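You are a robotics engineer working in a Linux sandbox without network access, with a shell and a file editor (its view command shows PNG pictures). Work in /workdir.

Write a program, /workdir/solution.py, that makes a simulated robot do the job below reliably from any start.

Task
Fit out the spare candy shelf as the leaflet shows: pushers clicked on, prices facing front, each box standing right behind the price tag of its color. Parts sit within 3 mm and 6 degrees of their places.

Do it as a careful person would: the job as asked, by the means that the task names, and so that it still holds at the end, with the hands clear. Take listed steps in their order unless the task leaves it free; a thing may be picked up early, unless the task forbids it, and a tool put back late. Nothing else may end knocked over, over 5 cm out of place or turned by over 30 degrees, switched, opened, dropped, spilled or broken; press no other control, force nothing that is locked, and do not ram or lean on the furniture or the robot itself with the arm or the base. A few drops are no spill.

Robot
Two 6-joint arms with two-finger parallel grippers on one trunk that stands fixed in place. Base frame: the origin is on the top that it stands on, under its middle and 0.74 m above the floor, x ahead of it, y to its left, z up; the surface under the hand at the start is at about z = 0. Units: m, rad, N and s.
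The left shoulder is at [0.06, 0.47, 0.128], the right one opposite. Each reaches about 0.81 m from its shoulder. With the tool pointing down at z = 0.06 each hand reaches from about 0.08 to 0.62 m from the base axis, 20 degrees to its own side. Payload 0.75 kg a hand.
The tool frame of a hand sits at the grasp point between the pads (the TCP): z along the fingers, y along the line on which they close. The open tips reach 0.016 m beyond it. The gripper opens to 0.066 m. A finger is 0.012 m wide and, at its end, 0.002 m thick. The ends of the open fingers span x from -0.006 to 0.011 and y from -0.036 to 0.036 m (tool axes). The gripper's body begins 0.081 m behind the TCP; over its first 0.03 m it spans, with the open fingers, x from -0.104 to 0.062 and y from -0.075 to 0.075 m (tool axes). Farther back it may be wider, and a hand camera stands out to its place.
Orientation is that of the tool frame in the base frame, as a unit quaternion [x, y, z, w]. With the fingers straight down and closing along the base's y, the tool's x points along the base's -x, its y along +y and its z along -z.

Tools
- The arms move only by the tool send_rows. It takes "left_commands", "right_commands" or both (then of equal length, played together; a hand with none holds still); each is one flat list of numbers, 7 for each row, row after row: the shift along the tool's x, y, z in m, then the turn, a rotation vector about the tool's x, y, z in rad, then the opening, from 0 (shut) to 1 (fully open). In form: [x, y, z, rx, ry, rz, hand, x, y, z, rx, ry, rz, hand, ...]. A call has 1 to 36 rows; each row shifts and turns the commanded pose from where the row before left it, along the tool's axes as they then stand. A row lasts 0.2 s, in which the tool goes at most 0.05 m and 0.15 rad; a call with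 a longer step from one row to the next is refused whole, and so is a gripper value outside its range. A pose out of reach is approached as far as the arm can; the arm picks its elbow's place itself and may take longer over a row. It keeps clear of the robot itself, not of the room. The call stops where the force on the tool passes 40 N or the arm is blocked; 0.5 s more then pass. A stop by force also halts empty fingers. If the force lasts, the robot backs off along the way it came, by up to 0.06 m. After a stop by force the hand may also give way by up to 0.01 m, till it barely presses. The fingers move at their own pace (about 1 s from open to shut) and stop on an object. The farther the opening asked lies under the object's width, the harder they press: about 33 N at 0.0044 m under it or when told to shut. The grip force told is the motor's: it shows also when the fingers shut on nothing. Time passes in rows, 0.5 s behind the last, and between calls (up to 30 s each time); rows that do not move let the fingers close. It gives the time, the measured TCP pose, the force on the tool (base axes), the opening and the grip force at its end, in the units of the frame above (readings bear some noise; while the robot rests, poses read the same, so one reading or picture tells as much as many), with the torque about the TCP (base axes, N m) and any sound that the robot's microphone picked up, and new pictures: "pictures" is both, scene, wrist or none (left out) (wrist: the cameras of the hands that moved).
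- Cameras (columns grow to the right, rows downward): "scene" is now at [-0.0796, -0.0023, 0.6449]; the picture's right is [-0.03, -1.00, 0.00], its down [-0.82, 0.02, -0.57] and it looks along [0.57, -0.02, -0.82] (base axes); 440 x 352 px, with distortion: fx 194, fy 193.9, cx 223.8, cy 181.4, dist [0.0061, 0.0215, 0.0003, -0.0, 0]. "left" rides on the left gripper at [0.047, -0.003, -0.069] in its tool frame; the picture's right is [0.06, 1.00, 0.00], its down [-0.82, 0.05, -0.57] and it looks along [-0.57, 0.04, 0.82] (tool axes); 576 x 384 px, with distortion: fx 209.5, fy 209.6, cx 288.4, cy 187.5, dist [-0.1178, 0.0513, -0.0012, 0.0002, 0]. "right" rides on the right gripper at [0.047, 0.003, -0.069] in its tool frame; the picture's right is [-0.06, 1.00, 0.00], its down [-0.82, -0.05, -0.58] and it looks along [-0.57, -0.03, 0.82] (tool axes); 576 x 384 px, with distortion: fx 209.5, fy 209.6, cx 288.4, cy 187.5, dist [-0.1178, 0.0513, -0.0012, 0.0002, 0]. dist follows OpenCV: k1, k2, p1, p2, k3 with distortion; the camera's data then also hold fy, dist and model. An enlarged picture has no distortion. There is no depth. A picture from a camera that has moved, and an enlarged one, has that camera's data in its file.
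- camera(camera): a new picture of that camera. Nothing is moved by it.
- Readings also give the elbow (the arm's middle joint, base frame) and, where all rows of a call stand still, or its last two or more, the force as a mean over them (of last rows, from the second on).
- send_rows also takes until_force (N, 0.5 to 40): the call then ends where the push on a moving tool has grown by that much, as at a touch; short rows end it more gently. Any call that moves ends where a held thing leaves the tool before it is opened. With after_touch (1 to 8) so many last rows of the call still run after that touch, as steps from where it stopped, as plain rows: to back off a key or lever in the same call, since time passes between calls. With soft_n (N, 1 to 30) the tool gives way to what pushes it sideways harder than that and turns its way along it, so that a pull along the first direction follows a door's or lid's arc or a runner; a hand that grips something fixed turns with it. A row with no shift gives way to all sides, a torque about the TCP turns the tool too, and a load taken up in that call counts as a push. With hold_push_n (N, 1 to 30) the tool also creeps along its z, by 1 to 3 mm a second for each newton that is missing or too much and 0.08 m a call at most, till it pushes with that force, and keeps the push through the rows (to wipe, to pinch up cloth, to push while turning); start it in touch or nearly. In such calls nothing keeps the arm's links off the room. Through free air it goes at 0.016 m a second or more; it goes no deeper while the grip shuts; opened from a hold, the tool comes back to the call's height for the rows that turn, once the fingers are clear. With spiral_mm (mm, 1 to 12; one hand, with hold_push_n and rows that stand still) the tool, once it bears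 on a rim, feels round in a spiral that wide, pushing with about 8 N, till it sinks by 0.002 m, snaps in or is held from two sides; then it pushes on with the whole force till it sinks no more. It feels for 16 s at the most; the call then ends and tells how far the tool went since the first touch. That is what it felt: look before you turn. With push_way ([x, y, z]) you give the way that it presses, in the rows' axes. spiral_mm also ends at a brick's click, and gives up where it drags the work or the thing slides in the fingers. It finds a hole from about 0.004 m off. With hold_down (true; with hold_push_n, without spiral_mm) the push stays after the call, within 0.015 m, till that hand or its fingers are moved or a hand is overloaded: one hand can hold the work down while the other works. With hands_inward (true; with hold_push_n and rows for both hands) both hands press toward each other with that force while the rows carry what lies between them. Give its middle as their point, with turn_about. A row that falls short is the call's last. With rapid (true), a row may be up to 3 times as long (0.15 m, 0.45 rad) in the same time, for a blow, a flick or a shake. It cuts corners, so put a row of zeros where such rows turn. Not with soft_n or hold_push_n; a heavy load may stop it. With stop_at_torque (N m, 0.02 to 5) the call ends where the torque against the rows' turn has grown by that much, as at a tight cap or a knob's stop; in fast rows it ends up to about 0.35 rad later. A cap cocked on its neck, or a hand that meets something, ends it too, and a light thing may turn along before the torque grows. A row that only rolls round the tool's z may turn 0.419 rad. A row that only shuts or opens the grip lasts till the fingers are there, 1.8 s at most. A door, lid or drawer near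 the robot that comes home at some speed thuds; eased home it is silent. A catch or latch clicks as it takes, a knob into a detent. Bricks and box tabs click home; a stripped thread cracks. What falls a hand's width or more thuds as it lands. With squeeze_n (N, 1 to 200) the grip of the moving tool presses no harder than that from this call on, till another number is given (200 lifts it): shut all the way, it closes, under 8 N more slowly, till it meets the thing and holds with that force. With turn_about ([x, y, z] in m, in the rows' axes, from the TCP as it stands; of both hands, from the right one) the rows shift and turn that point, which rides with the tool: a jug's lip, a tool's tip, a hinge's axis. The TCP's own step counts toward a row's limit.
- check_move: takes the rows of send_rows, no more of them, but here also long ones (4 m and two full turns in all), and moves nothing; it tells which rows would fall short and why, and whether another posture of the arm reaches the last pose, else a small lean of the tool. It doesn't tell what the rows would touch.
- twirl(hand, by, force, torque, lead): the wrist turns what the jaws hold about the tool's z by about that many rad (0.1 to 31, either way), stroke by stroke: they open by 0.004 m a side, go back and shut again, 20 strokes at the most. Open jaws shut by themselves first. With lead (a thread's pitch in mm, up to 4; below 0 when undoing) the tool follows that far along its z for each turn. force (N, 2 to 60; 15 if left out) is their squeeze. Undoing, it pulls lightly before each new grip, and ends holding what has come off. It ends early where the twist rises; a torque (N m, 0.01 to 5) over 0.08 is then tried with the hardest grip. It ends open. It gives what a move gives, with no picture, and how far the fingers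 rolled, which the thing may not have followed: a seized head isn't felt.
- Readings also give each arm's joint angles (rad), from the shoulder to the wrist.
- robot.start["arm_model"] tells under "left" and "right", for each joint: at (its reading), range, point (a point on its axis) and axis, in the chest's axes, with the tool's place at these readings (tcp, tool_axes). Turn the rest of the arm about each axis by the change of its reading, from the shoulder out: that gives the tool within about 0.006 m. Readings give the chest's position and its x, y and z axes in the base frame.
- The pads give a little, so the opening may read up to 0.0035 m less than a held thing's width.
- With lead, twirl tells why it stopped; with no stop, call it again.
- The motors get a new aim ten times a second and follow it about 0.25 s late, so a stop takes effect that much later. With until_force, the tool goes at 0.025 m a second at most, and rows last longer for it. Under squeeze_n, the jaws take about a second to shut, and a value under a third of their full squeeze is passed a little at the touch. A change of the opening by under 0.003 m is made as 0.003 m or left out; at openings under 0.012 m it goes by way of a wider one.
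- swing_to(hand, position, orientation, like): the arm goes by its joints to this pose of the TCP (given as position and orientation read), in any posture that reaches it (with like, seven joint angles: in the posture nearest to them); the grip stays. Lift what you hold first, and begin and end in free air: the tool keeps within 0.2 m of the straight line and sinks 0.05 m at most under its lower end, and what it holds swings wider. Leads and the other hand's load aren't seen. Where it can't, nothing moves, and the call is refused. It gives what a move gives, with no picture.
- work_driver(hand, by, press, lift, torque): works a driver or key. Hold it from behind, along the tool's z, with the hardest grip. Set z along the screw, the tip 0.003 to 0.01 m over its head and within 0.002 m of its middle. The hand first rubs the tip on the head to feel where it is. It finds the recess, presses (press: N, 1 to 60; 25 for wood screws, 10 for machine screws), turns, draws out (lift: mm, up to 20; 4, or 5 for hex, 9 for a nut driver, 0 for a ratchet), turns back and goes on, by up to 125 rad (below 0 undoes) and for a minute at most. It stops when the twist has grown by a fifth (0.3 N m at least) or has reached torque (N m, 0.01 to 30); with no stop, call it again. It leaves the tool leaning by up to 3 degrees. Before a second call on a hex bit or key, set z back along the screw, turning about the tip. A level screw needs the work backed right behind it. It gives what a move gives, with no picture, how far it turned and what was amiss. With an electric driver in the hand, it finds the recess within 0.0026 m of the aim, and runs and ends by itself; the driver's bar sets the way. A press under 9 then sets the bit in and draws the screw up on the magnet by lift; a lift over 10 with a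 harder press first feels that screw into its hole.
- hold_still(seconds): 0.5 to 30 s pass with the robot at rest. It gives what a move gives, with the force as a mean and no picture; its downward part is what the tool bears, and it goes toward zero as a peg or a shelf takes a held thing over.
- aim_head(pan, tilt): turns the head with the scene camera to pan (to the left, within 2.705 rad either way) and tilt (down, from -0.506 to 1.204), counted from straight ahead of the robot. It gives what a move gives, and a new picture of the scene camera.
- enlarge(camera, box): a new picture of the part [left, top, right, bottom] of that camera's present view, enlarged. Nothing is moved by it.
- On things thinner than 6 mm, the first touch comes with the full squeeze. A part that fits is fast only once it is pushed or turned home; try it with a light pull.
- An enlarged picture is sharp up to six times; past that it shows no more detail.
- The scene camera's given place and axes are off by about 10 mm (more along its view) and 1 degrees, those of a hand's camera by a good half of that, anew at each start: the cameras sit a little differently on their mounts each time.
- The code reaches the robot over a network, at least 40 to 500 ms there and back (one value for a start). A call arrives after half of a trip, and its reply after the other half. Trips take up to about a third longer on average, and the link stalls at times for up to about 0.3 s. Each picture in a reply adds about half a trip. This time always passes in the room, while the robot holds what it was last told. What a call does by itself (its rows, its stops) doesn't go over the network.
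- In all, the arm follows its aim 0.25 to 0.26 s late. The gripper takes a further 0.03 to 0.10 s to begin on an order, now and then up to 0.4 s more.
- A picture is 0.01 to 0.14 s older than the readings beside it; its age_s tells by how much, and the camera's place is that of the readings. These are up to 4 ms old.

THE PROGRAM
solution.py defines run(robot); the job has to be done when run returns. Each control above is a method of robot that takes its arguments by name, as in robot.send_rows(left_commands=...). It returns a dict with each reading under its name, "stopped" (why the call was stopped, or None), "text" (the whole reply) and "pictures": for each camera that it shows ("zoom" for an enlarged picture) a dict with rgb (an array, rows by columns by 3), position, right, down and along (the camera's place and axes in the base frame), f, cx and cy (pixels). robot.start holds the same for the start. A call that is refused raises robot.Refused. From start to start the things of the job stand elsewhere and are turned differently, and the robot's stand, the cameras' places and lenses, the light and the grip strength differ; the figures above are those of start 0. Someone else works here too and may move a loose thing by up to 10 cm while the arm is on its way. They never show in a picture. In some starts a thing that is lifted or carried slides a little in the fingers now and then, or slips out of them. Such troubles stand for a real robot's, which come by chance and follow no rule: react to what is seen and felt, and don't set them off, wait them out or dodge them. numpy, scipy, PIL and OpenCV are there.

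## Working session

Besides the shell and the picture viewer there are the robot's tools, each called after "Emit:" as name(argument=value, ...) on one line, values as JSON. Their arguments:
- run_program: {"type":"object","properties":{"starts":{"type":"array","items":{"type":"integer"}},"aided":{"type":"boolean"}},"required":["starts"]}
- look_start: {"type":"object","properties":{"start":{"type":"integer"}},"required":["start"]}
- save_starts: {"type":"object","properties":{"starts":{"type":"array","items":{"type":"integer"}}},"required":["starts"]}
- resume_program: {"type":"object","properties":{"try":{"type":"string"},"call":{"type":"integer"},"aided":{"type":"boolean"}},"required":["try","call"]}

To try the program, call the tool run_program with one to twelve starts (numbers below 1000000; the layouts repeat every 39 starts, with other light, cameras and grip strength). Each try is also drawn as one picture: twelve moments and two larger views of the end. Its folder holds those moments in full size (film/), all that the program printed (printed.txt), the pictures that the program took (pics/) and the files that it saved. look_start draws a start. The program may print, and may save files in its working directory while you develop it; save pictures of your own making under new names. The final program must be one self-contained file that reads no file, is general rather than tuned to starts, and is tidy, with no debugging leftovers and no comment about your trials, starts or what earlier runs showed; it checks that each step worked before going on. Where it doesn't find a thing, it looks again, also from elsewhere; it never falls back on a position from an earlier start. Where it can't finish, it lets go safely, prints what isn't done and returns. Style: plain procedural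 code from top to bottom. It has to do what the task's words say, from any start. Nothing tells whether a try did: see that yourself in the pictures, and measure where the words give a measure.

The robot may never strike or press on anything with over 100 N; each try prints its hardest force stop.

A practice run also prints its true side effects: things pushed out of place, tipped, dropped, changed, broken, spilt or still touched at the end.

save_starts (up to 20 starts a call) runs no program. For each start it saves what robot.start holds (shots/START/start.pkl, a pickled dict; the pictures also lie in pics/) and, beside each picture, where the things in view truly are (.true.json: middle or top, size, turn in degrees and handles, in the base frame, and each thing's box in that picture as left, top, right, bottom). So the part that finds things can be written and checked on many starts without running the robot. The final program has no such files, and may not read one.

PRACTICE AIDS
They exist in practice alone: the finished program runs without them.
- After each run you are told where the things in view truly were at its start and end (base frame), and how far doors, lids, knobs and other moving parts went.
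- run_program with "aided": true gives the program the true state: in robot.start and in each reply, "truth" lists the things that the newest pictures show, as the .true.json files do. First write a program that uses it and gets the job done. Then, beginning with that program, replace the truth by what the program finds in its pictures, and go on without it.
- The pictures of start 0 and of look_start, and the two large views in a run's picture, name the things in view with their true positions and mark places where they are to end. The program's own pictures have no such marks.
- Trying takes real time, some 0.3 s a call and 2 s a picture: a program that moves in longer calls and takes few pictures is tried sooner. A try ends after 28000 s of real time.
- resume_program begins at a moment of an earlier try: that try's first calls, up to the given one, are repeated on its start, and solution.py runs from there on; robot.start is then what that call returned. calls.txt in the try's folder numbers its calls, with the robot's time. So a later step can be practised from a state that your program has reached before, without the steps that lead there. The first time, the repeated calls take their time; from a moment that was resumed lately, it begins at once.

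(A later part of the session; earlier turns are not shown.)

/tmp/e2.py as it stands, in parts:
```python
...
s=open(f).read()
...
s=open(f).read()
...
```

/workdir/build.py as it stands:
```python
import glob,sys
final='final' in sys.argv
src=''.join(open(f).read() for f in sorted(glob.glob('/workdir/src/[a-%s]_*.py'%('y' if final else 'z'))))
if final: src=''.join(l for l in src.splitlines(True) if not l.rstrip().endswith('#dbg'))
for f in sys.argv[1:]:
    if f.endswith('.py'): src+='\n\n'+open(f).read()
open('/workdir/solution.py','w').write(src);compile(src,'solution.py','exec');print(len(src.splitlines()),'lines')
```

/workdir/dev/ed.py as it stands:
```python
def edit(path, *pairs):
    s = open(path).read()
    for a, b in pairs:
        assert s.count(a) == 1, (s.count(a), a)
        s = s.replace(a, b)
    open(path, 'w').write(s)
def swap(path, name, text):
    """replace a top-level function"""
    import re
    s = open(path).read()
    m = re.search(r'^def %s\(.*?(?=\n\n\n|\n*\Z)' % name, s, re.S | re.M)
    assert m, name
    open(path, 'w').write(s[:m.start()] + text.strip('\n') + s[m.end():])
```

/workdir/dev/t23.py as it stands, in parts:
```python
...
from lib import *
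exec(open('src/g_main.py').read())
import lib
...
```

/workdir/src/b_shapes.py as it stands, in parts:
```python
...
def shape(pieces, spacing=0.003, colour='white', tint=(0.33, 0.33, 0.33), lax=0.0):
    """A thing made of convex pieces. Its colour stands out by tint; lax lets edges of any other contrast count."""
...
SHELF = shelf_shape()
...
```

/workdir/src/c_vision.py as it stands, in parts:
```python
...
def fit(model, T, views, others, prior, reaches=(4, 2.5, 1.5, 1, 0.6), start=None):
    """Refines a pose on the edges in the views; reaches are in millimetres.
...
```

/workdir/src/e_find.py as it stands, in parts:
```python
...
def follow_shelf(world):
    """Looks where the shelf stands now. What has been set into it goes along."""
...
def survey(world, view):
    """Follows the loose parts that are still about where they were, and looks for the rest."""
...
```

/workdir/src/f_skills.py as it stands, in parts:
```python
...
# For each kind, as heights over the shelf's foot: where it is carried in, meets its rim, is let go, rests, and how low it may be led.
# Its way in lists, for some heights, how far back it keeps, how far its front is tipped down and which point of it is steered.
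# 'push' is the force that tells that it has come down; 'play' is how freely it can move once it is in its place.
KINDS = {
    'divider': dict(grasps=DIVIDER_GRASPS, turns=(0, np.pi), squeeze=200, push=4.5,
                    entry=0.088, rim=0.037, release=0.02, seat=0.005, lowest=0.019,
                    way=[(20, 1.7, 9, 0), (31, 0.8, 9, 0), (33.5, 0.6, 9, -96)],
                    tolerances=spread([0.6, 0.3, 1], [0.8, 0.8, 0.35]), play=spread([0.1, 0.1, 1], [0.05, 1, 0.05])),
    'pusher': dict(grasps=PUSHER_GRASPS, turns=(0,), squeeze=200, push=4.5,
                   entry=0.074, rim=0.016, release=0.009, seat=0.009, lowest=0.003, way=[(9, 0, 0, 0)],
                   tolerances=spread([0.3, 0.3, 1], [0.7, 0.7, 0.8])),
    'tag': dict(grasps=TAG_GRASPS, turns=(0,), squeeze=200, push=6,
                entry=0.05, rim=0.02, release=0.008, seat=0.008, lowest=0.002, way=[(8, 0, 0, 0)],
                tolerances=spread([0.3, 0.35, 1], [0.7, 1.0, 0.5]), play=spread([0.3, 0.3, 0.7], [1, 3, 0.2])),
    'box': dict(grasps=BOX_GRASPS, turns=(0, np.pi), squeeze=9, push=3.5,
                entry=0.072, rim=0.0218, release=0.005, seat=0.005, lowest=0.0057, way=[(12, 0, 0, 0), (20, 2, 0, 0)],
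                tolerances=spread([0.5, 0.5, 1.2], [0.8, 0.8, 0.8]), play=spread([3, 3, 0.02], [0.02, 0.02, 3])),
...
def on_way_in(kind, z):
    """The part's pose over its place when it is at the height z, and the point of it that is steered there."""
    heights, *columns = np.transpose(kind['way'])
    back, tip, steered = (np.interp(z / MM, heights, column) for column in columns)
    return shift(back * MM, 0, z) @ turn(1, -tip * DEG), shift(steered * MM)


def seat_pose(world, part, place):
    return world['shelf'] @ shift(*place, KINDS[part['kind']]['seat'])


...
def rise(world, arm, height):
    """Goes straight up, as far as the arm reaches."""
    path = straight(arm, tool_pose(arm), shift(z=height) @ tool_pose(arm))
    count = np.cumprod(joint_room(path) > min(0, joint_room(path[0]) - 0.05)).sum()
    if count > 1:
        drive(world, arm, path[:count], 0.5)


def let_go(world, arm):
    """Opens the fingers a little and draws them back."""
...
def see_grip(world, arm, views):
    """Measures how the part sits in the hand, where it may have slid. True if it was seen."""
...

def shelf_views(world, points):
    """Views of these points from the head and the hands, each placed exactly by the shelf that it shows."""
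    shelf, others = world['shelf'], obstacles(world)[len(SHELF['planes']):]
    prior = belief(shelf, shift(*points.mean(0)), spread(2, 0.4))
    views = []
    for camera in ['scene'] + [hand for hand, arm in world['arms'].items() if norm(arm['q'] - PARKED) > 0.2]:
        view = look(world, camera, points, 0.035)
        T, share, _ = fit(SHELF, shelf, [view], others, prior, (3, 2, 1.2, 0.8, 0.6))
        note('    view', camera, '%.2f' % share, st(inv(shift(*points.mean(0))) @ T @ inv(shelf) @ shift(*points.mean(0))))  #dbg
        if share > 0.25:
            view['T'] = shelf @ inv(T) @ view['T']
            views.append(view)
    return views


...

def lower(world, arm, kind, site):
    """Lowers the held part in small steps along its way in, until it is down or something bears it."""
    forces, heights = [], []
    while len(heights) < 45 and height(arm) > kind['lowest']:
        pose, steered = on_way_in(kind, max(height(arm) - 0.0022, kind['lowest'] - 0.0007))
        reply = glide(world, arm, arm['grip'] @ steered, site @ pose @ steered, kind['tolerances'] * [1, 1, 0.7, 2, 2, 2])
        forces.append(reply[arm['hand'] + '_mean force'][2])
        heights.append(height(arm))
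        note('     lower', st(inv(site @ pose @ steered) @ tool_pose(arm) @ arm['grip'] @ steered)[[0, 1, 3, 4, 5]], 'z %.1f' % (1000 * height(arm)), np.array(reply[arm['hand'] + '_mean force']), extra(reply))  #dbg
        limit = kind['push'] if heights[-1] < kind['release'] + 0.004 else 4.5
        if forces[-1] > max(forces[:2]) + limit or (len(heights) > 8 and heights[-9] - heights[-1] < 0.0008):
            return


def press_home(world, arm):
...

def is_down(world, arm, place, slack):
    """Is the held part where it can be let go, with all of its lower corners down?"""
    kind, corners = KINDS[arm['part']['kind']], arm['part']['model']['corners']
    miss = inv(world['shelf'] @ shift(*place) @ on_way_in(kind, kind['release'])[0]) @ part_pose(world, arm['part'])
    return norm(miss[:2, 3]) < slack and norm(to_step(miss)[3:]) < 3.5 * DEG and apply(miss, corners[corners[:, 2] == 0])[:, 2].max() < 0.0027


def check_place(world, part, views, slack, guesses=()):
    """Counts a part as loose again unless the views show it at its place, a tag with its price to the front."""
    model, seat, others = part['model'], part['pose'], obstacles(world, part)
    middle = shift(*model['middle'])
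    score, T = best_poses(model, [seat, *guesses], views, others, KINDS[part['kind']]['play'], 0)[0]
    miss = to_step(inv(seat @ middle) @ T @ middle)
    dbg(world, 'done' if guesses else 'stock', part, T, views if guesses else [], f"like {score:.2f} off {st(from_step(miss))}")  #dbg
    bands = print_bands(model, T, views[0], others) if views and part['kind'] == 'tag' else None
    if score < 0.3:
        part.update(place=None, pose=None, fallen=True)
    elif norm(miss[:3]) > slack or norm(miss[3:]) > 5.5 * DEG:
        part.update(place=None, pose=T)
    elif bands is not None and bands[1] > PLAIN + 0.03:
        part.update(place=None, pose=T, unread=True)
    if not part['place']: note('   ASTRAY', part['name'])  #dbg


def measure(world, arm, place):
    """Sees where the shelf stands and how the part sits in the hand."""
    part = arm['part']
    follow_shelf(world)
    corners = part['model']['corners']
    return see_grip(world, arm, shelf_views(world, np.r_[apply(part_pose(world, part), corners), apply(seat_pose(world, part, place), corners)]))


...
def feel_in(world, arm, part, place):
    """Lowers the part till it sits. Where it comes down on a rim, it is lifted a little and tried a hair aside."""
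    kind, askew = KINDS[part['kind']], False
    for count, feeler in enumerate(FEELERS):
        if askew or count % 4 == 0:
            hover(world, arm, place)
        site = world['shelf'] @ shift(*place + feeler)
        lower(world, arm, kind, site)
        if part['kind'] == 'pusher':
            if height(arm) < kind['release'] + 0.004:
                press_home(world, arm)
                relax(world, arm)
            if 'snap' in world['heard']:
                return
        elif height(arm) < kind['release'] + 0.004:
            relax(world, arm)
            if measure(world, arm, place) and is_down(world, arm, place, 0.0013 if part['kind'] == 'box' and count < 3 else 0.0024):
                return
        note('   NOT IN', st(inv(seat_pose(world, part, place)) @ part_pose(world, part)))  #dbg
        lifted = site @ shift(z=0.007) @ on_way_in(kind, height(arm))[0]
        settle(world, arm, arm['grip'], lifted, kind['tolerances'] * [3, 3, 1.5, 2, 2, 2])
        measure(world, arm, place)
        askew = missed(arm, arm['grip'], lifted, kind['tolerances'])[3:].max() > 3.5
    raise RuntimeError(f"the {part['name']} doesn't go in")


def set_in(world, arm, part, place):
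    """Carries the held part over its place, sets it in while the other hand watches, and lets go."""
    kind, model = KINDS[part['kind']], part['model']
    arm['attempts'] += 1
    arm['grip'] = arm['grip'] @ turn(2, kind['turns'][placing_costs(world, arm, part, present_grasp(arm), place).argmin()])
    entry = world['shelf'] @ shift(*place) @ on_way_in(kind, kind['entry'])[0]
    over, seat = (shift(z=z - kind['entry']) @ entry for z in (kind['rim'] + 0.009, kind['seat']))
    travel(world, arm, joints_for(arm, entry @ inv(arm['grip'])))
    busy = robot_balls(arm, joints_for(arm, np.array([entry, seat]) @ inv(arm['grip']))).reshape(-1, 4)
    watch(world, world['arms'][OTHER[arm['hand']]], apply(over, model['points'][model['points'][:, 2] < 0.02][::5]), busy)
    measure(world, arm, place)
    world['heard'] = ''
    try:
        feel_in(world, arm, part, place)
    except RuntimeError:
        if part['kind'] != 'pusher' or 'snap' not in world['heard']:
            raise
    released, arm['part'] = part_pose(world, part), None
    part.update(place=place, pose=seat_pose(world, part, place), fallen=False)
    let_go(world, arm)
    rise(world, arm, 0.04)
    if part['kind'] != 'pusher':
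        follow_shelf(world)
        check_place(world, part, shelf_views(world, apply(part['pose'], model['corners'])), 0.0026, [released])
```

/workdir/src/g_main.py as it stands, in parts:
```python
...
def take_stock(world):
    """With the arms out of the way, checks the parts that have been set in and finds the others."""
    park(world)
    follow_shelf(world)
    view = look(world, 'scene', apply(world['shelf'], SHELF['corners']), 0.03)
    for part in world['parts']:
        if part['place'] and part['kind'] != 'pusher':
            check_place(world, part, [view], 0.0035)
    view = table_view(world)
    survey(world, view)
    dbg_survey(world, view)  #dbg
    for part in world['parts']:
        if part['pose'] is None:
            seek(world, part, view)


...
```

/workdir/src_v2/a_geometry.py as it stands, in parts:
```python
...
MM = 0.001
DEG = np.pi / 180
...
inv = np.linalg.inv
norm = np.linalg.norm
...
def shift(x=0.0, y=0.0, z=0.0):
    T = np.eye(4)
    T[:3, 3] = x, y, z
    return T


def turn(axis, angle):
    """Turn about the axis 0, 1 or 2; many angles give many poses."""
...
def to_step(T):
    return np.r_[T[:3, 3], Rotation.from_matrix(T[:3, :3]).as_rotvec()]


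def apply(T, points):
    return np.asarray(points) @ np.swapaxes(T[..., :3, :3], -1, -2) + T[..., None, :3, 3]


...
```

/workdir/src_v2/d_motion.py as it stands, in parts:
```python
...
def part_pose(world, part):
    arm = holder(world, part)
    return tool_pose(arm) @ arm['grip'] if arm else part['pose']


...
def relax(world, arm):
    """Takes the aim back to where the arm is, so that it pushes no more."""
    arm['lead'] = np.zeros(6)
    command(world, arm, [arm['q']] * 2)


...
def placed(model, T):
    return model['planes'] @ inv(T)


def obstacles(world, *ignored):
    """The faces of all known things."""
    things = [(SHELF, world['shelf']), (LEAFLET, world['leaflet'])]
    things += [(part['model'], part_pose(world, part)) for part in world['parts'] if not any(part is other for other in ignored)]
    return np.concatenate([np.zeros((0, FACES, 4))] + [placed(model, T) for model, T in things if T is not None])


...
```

```bash
cd /workdir && cp -r src src_v3 && cat > /tmp/e.py <<'E'
exec(open('dev/ed.py').read())
edit('src/f_skills.py',
 ("""# Its way in lists, for some heights, how far back it keeps, how far its front is tipped down and which point of it is steered.
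# 'push' is the force that tells that it has come down; 'play' is how freely it can move once it is in its place.""",
  """# Its way in lists, for some heights, how far back it keeps, how far its front is tipped down and which point (x, z) is steered.
# 'push' is the force that tells that it has come down; 'play' is how freely it can move once it is in its place;
# 'slack' is how far from there it may be seen."""),
 ("squeeze=200, push=4.5,\n                    entry=0.088", "squeeze=200, push=4.5, slack=0.003,\n                    entry=0.088"),
 ("way=[(20, 1.7, 9, 0), (31, 0.8, 9, 0), (33.5, 0.6, 9, -96)]","way=[(20, 1.7, 9, 0, 0), (31, 0.8, 9, 0, 0), (33.5, 0.6, 9, -96, 0)]"),
 ("way=[(9, 0, 0, 0)]","way=[(9, 0, 0, 0, 0)]"),
 ("way=[(8, 0, 0, 0)]","way=[(8, 0, 0, 0, 0)]"),
 ("squeeze=200, push=6,","squeeze=200, push=6, slack=0.0028,"),
 ("squeeze=9, push=3.5,","squeeze=9, push=3.5, slack=0.0023,"),
 ("way=[(12, 0, 0, 0), (20, 2, 0, 0)]","way=[(12, -0.4, 0, 0, 46), (20, 2, 0, 0, 0)]"),
 ("""    back, tip, steered = (np.interp(z / MM, heights, column) for column in columns)
    return shift(back * MM, 0, z) @ turn(1, -tip * DEG), shift(steered * MM)""",
  """    back, tip, steered_x, steered_z = (np.interp(z / MM, heights, column) for column in columns)
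    return shift(back * MM, 0, z) @ turn(1, -tip * DEG), shift(steered_x * MM, 0, steered_z * MM)"""),
 ('''def shelf_views(world, points):
    """Views of these points from the head and the hands, each placed exactly by the shelf that it shows."""
    shelf, others = world['shelf'], obstacles(world)[len(SHELF['planes']):]
''','''def fitted_shelf(world, parts):
    """The shelf and these parts in it as one shape."""
    model = dict(SHELF)
    for part in parts:
        T, own = inv(world['shelf']) @ part['pose'], part['model']
        more = dict(own, points=apply(T, own['points']), planes=placed(own, T), sign=0 * own['sign'], weight=0.2 * own['weight'],
                    **{key: own[key] @ T[:3, :3].T for key in ('along', 'upper', 'lower')})
        for key in ('points', 'along', 'upper', 'lower', 'rounding', 'sign', 'weight', 'creased', 'top', 'planes'):
            model[key] = np.concatenate([model[key], more[key]])
    return model


def shelf_views(world, points):
    """Views of these points from the head and the hands, each placed exactly by the shelf that it shows."""
    fixed = [part for part in world['parts'] if part['place'] and part['kind'] != 'box']
    shelf, model, others = world['shelf'], fitted_shelf(world, fixed), obstacles(world, *fixed)[len(SHELF['planes']):]
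'''),
 ("T, share, _ = fit(SHELF, shelf, [view], others, prior, (3, 2, 1.2, 0.8, 0.6))","T, share, _ = fit(model, shelf, [view], others, prior, (3, 2, 1.2, 0.8, 0.6))"),
 ('''    """Lowers the held part in small steps along its way in, until it is down or something bears it."""''',
  '''    """Lowers the held part in small steps along its way in. True if something bears it before the way ends."""'''),
 ("""heights[-9] - heights[-1] < 0.0008):
            return
""","""heights[-9] - heights[-1] < 0.0008):
            return True
    return False
"""),
 ("""        lower(world, arm, kind, site)
""","""        borne = lower(world, arm, kind, site)
"""),
 ("""            relax(world, arm)
            if measure(world, arm, place) and is_down(""","""            if borne:
                relax(world, arm)
            if measure(world, arm, place) and is_down("""),
 ("def check_place(world, part, views, slack, guesses=()):","def check_place(world, part, views, guesses=()):"),
 ("    elif norm(miss[:3]) > slack or","    elif norm(miss[:3]) > KINDS[part['kind']]['slack'] or"),
 ("""    released, arm['part'] = part_pose(world, part), None
    part.update(place=place, pose=seat_pose(world, part, place), fallen=False)
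    let_go(world, arm)
    rise(world, arm, 0.04)
    if part['kind'] != 'pusher':
        follow_shelf(world)
        check_place(world, part, shelf_views(world, apply(part['pose'], model['corners'])), 0.0026, [released])""",
  """    released, arm['part'] = part_pose(world, part), None
    part.update(place=place, pose=seat_pose(world, part, place), fallen=False)
    let_go(world, arm)
    rise(world, arm, 0.04)
    if part['kind'] != 'pusher':
        follow_shelf(world)
        check_place(world, part, shelf_views(world, part, apply(part['pose'], model['corners'])), [released])"""),
 ('''def shelf_views(world, points):
    """Views of these points from the head and the hands, each placed exactly by the shelf that it shows."""
    fixed = [part for part in world['parts'] if part['place'] and part['kind'] != 'box']''',
  '''def shelf_views(world, part, points):
    """Views of these points of a part from the head and the hands, each placed exactly by the shelf that it shows."""
    fixed = [other for other in world['parts'] if other['place'] and other['kind'] != 'box' and other is not part]'''),
 ("""    corners = part['model']['corners']
    return see_grip(world, arm, shelf_views(world, np.r_[apply(part_pose(world, part), corners), apply(seat_pose(world, part, place), corners)]))""",
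  """    corners = apply(np.array([part_pose(world, part), seat_pose(world, part, place)]), part['model']['corners'])
    return see_grip(world, arm, shelf_views(world, part, corners.reshape(-1, 3)))"""),
)
swap('src/f_skills.py','is_down','''def is_down(world, arm, place, slack):
    """Is the held part where it can be let go, with all of its lower corners down?"""
    kind, corners = KINDS[arm['part']['kind']], arm['part']['model']['corners']
    pose, steered = on_way_in(kind, kind['release'])
    miss = inv(world['shelf'] @ shift(*place) @ pose) @ part_pose(world, arm['part'])
    step = to_step(inv(steered) @ miss @ steered)
    return norm(step[:2]) < slack and norm(step[3:]) < 3.5 * DEG and apply(miss, corners[corners[:, 2] == 0])[:, 2].max() < 0.0027
''')
edit('src/g_main.py',("check_place(world, part, [view], 0.0035)","check_place(world, part, [view])"))
E
python3 /tmp/e.py; grep -h -E "(stock|done) (divider|.* tag)" runs/016*/log.txt | sed 's/.*like//' | tr -d '[]' | awk '{d=sqrt($3*$3+$4*$4+$5*$5); print d, $0}' | sort -n | tail -5; grep -B12 -A12 "not where it was" runs/016_start21/log.txt | cut -c1-160; grep -A3 SEEK runs/016_start21/log.txt | cut -c1-250
```

```text
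1.2  0.87 off -0.   0.  -1.2 -0.1  0.5  0.  1381.8
1.2  0.89 off -0.   0.  -1.2 -0.1  0.3  0.  366.1
1.3  0.86 off -0.   0.  -1.3 -0.1  0.4  0.  1176.4
1.50333  0.90 off -0.  -0.1 -1.5 -0.   0.   0.  502.8
2  0.81 off  0.  -0.  -2.   0.  -0.5  0.1 250.5
     lower [ 0.6 -0.   0.6  0.1  0.4] z 10.1 [-6.6  8.   7.8] 
     press 10 [60.6 80.7 10.1  0.6  0.1  0.4] [-3.3, -1.2, 9.27] 
     press 15 [60.7 80.9 10.1  0.6  0.   0.5] [-4.46, -2.13, 12.58] 
     press 20 [60.8 80.9 10.2  0.6  0.1  0.5] [-4.8, -4.02, 19.0] 
     press 25 [60.9 81.  10.2  0.6  0.1  0.5] [-8.84, -2.64, 21.63] 
  !! call 245 430.4 None {'heard': 'snap'}
     press 29 [60.4 81.2  9.   0.7  0.2  0.6] [-10.12, -3.73, 24.0] {'heard': 'snap'}
    shelf 0.79 [ 0.1  0.  -0. ]
   0254_stock divider like 0.86 off [-0.   0.1 -0.5 -0.  -0.   0. ] 450.2
   0254_stock divider like 0.89 off [-0.  -0.1 -0.6  0.   0.7  0. ] 450.2
PLAN pusher 7.9 [('left', 117), ('right', 48)] 450.2
   0263_take pusher none 458.6
TROUBLE the pusher is not where it was [461.7, 265] 
    shelf 0.79 [ 0. -0. -0.]
   0269_stock divider like 0.86 off [-0.   0.1 -0.5 -0.  -0.   0. ] 467.4
   0269_stock divider like 0.89 off [-0.  -0.1 -0.6  0.   0.7  0. ] 467.4
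PLAN pusher 7.9 [('left', 116), ('right', 48)] 467.4
   0278_take pusher like 0.78 moved [ 1.8 -1.4 -0.9  0.1  0.2 -0.3] 479.8
   0280_take pusher like 0.80 moved [0.  0.3 0.2 0.  0.  0. ] 482.5
   closed 0.0293 [-0.8 -0.4  1.2 -0.2  0.1 -0.3]
   0286_grip pusher like 0.71 moved [ 0.1 -0.2 -0.1 -0.1 -0.   0.1] 497.1
   0289_take pusher like 0.79 moved [-0.2  0.3 -0.4 -0.  -0.2  0.2] 504.6
   0292_take pusher like 0.82 moved [-0.1  0.1 -0.2  0.  -0.2  0. ] 508.9
   closed 0.0027 [-1.4 -0.2  1.7 -0.1  0.1  0.2]
    shelf 0.80 [0. 0. 0.]
SEEK green box [ 475.6 -373.2   20. ]
   0062_seek green box [(np.float64(1.08), array([ 449.4, -341.2,    3.5,   -1.1,    1.7,   94.1])), (np.float64(1.0), array([ 452.4, -338.2,    3.4,   -1.3,   -1.5,   94.5])), (np.float64(0.73), array([ 431.2, -346.6,   11.7,    5.3,   14.4,   91.8]
PLAN divider 1.6 [('left', 34)] 134.1
   0065_take divider like 0.82 moved [-1.2 -0.4  1.3 -0.2  0.1 -0.6] 148.9
```

```bash
cd /workdir && cat > /tmp/e.py <<'E'
exec(open('dev/ed.py').read())
edit('src/f_skills.py',("    elif norm(miss[:3]) > KINDS","    elif norm([*miss[:2], max(miss[2], 0)]) > KINDS"))
E
python3 /tmp/e.py; ls runs/016_start21/*survey.jpg | head -8; python3 - <<'E'
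from PIL import Image
import glob
fs=sorted(glob.glob('/workdir/runs/016_start21/*survey.jpg'))[3:5]
ims=[Image.open(f).crop((150,100,750,484)) for f in fs]+[Image.open('/workdir/runs/016_start21/0263_take.jpg')]
W=sum(i.width for i in ims);o=Image.new('RGB',(W,384));x=0
for i in ims:o.paste(i,(x,0));x+=i.width
o.save('/tmp/m.png')
E
```

```text
runs/016_start21/0059_survey.jpg
runs/016_start21/0128_survey.jpg
runs/016_start21/0205_survey.jpg
runs/016_start21/0260_survey.jpg
runs/016_start21/0275_survey.jpg
runs/016_start21/0341_survey.jpg
runs/016_start21/0418_survey.jpg
runs/016_start21/0485_survey.jpg
```

View /tmp/m.png

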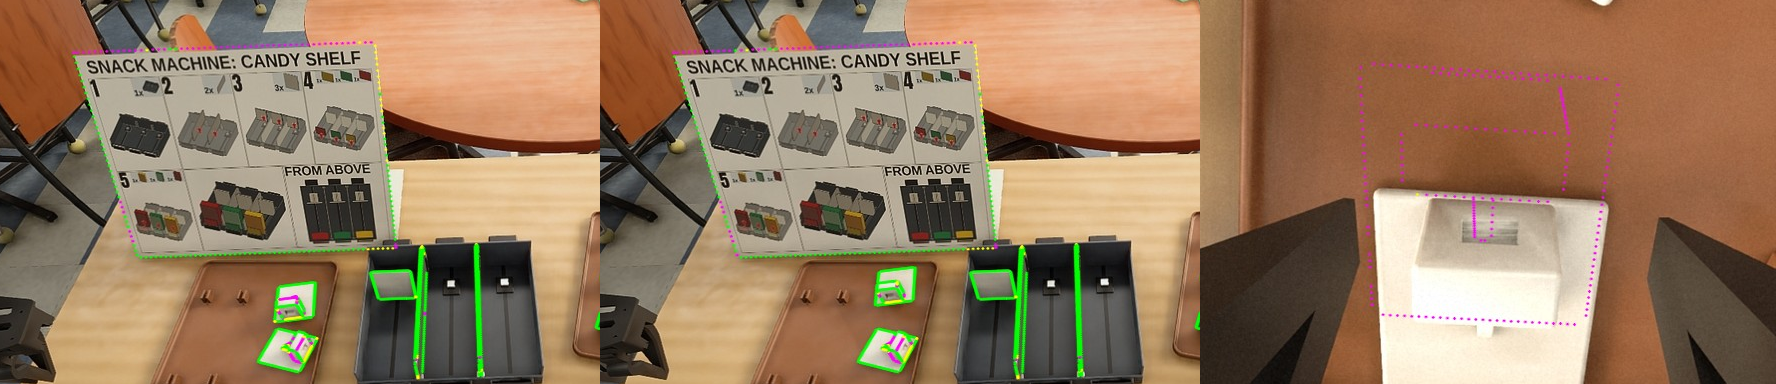

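```bash
cd /workdir && python3 build.py && python3 -m pyflakes solution.py 2>/dev/null | head; python3 -c "
import solution as s
print(s.on_way_in(s.KINDS['box'],0.005))"
```

```text
1831 lines
(array([[ 1.,  0.,  0., -0.],
       [ 0.,  1.,  0.,  0.],
       [ 0.,  0.,  1.,  0.],
       [ 0.,  0.,  0.,  1.]]), array([[1., 0., 0., 0.],
       [0., 1., 0., 0.],
       [0., 0., 1., 0.],
       [0., 0., 0., 1.]]))
```

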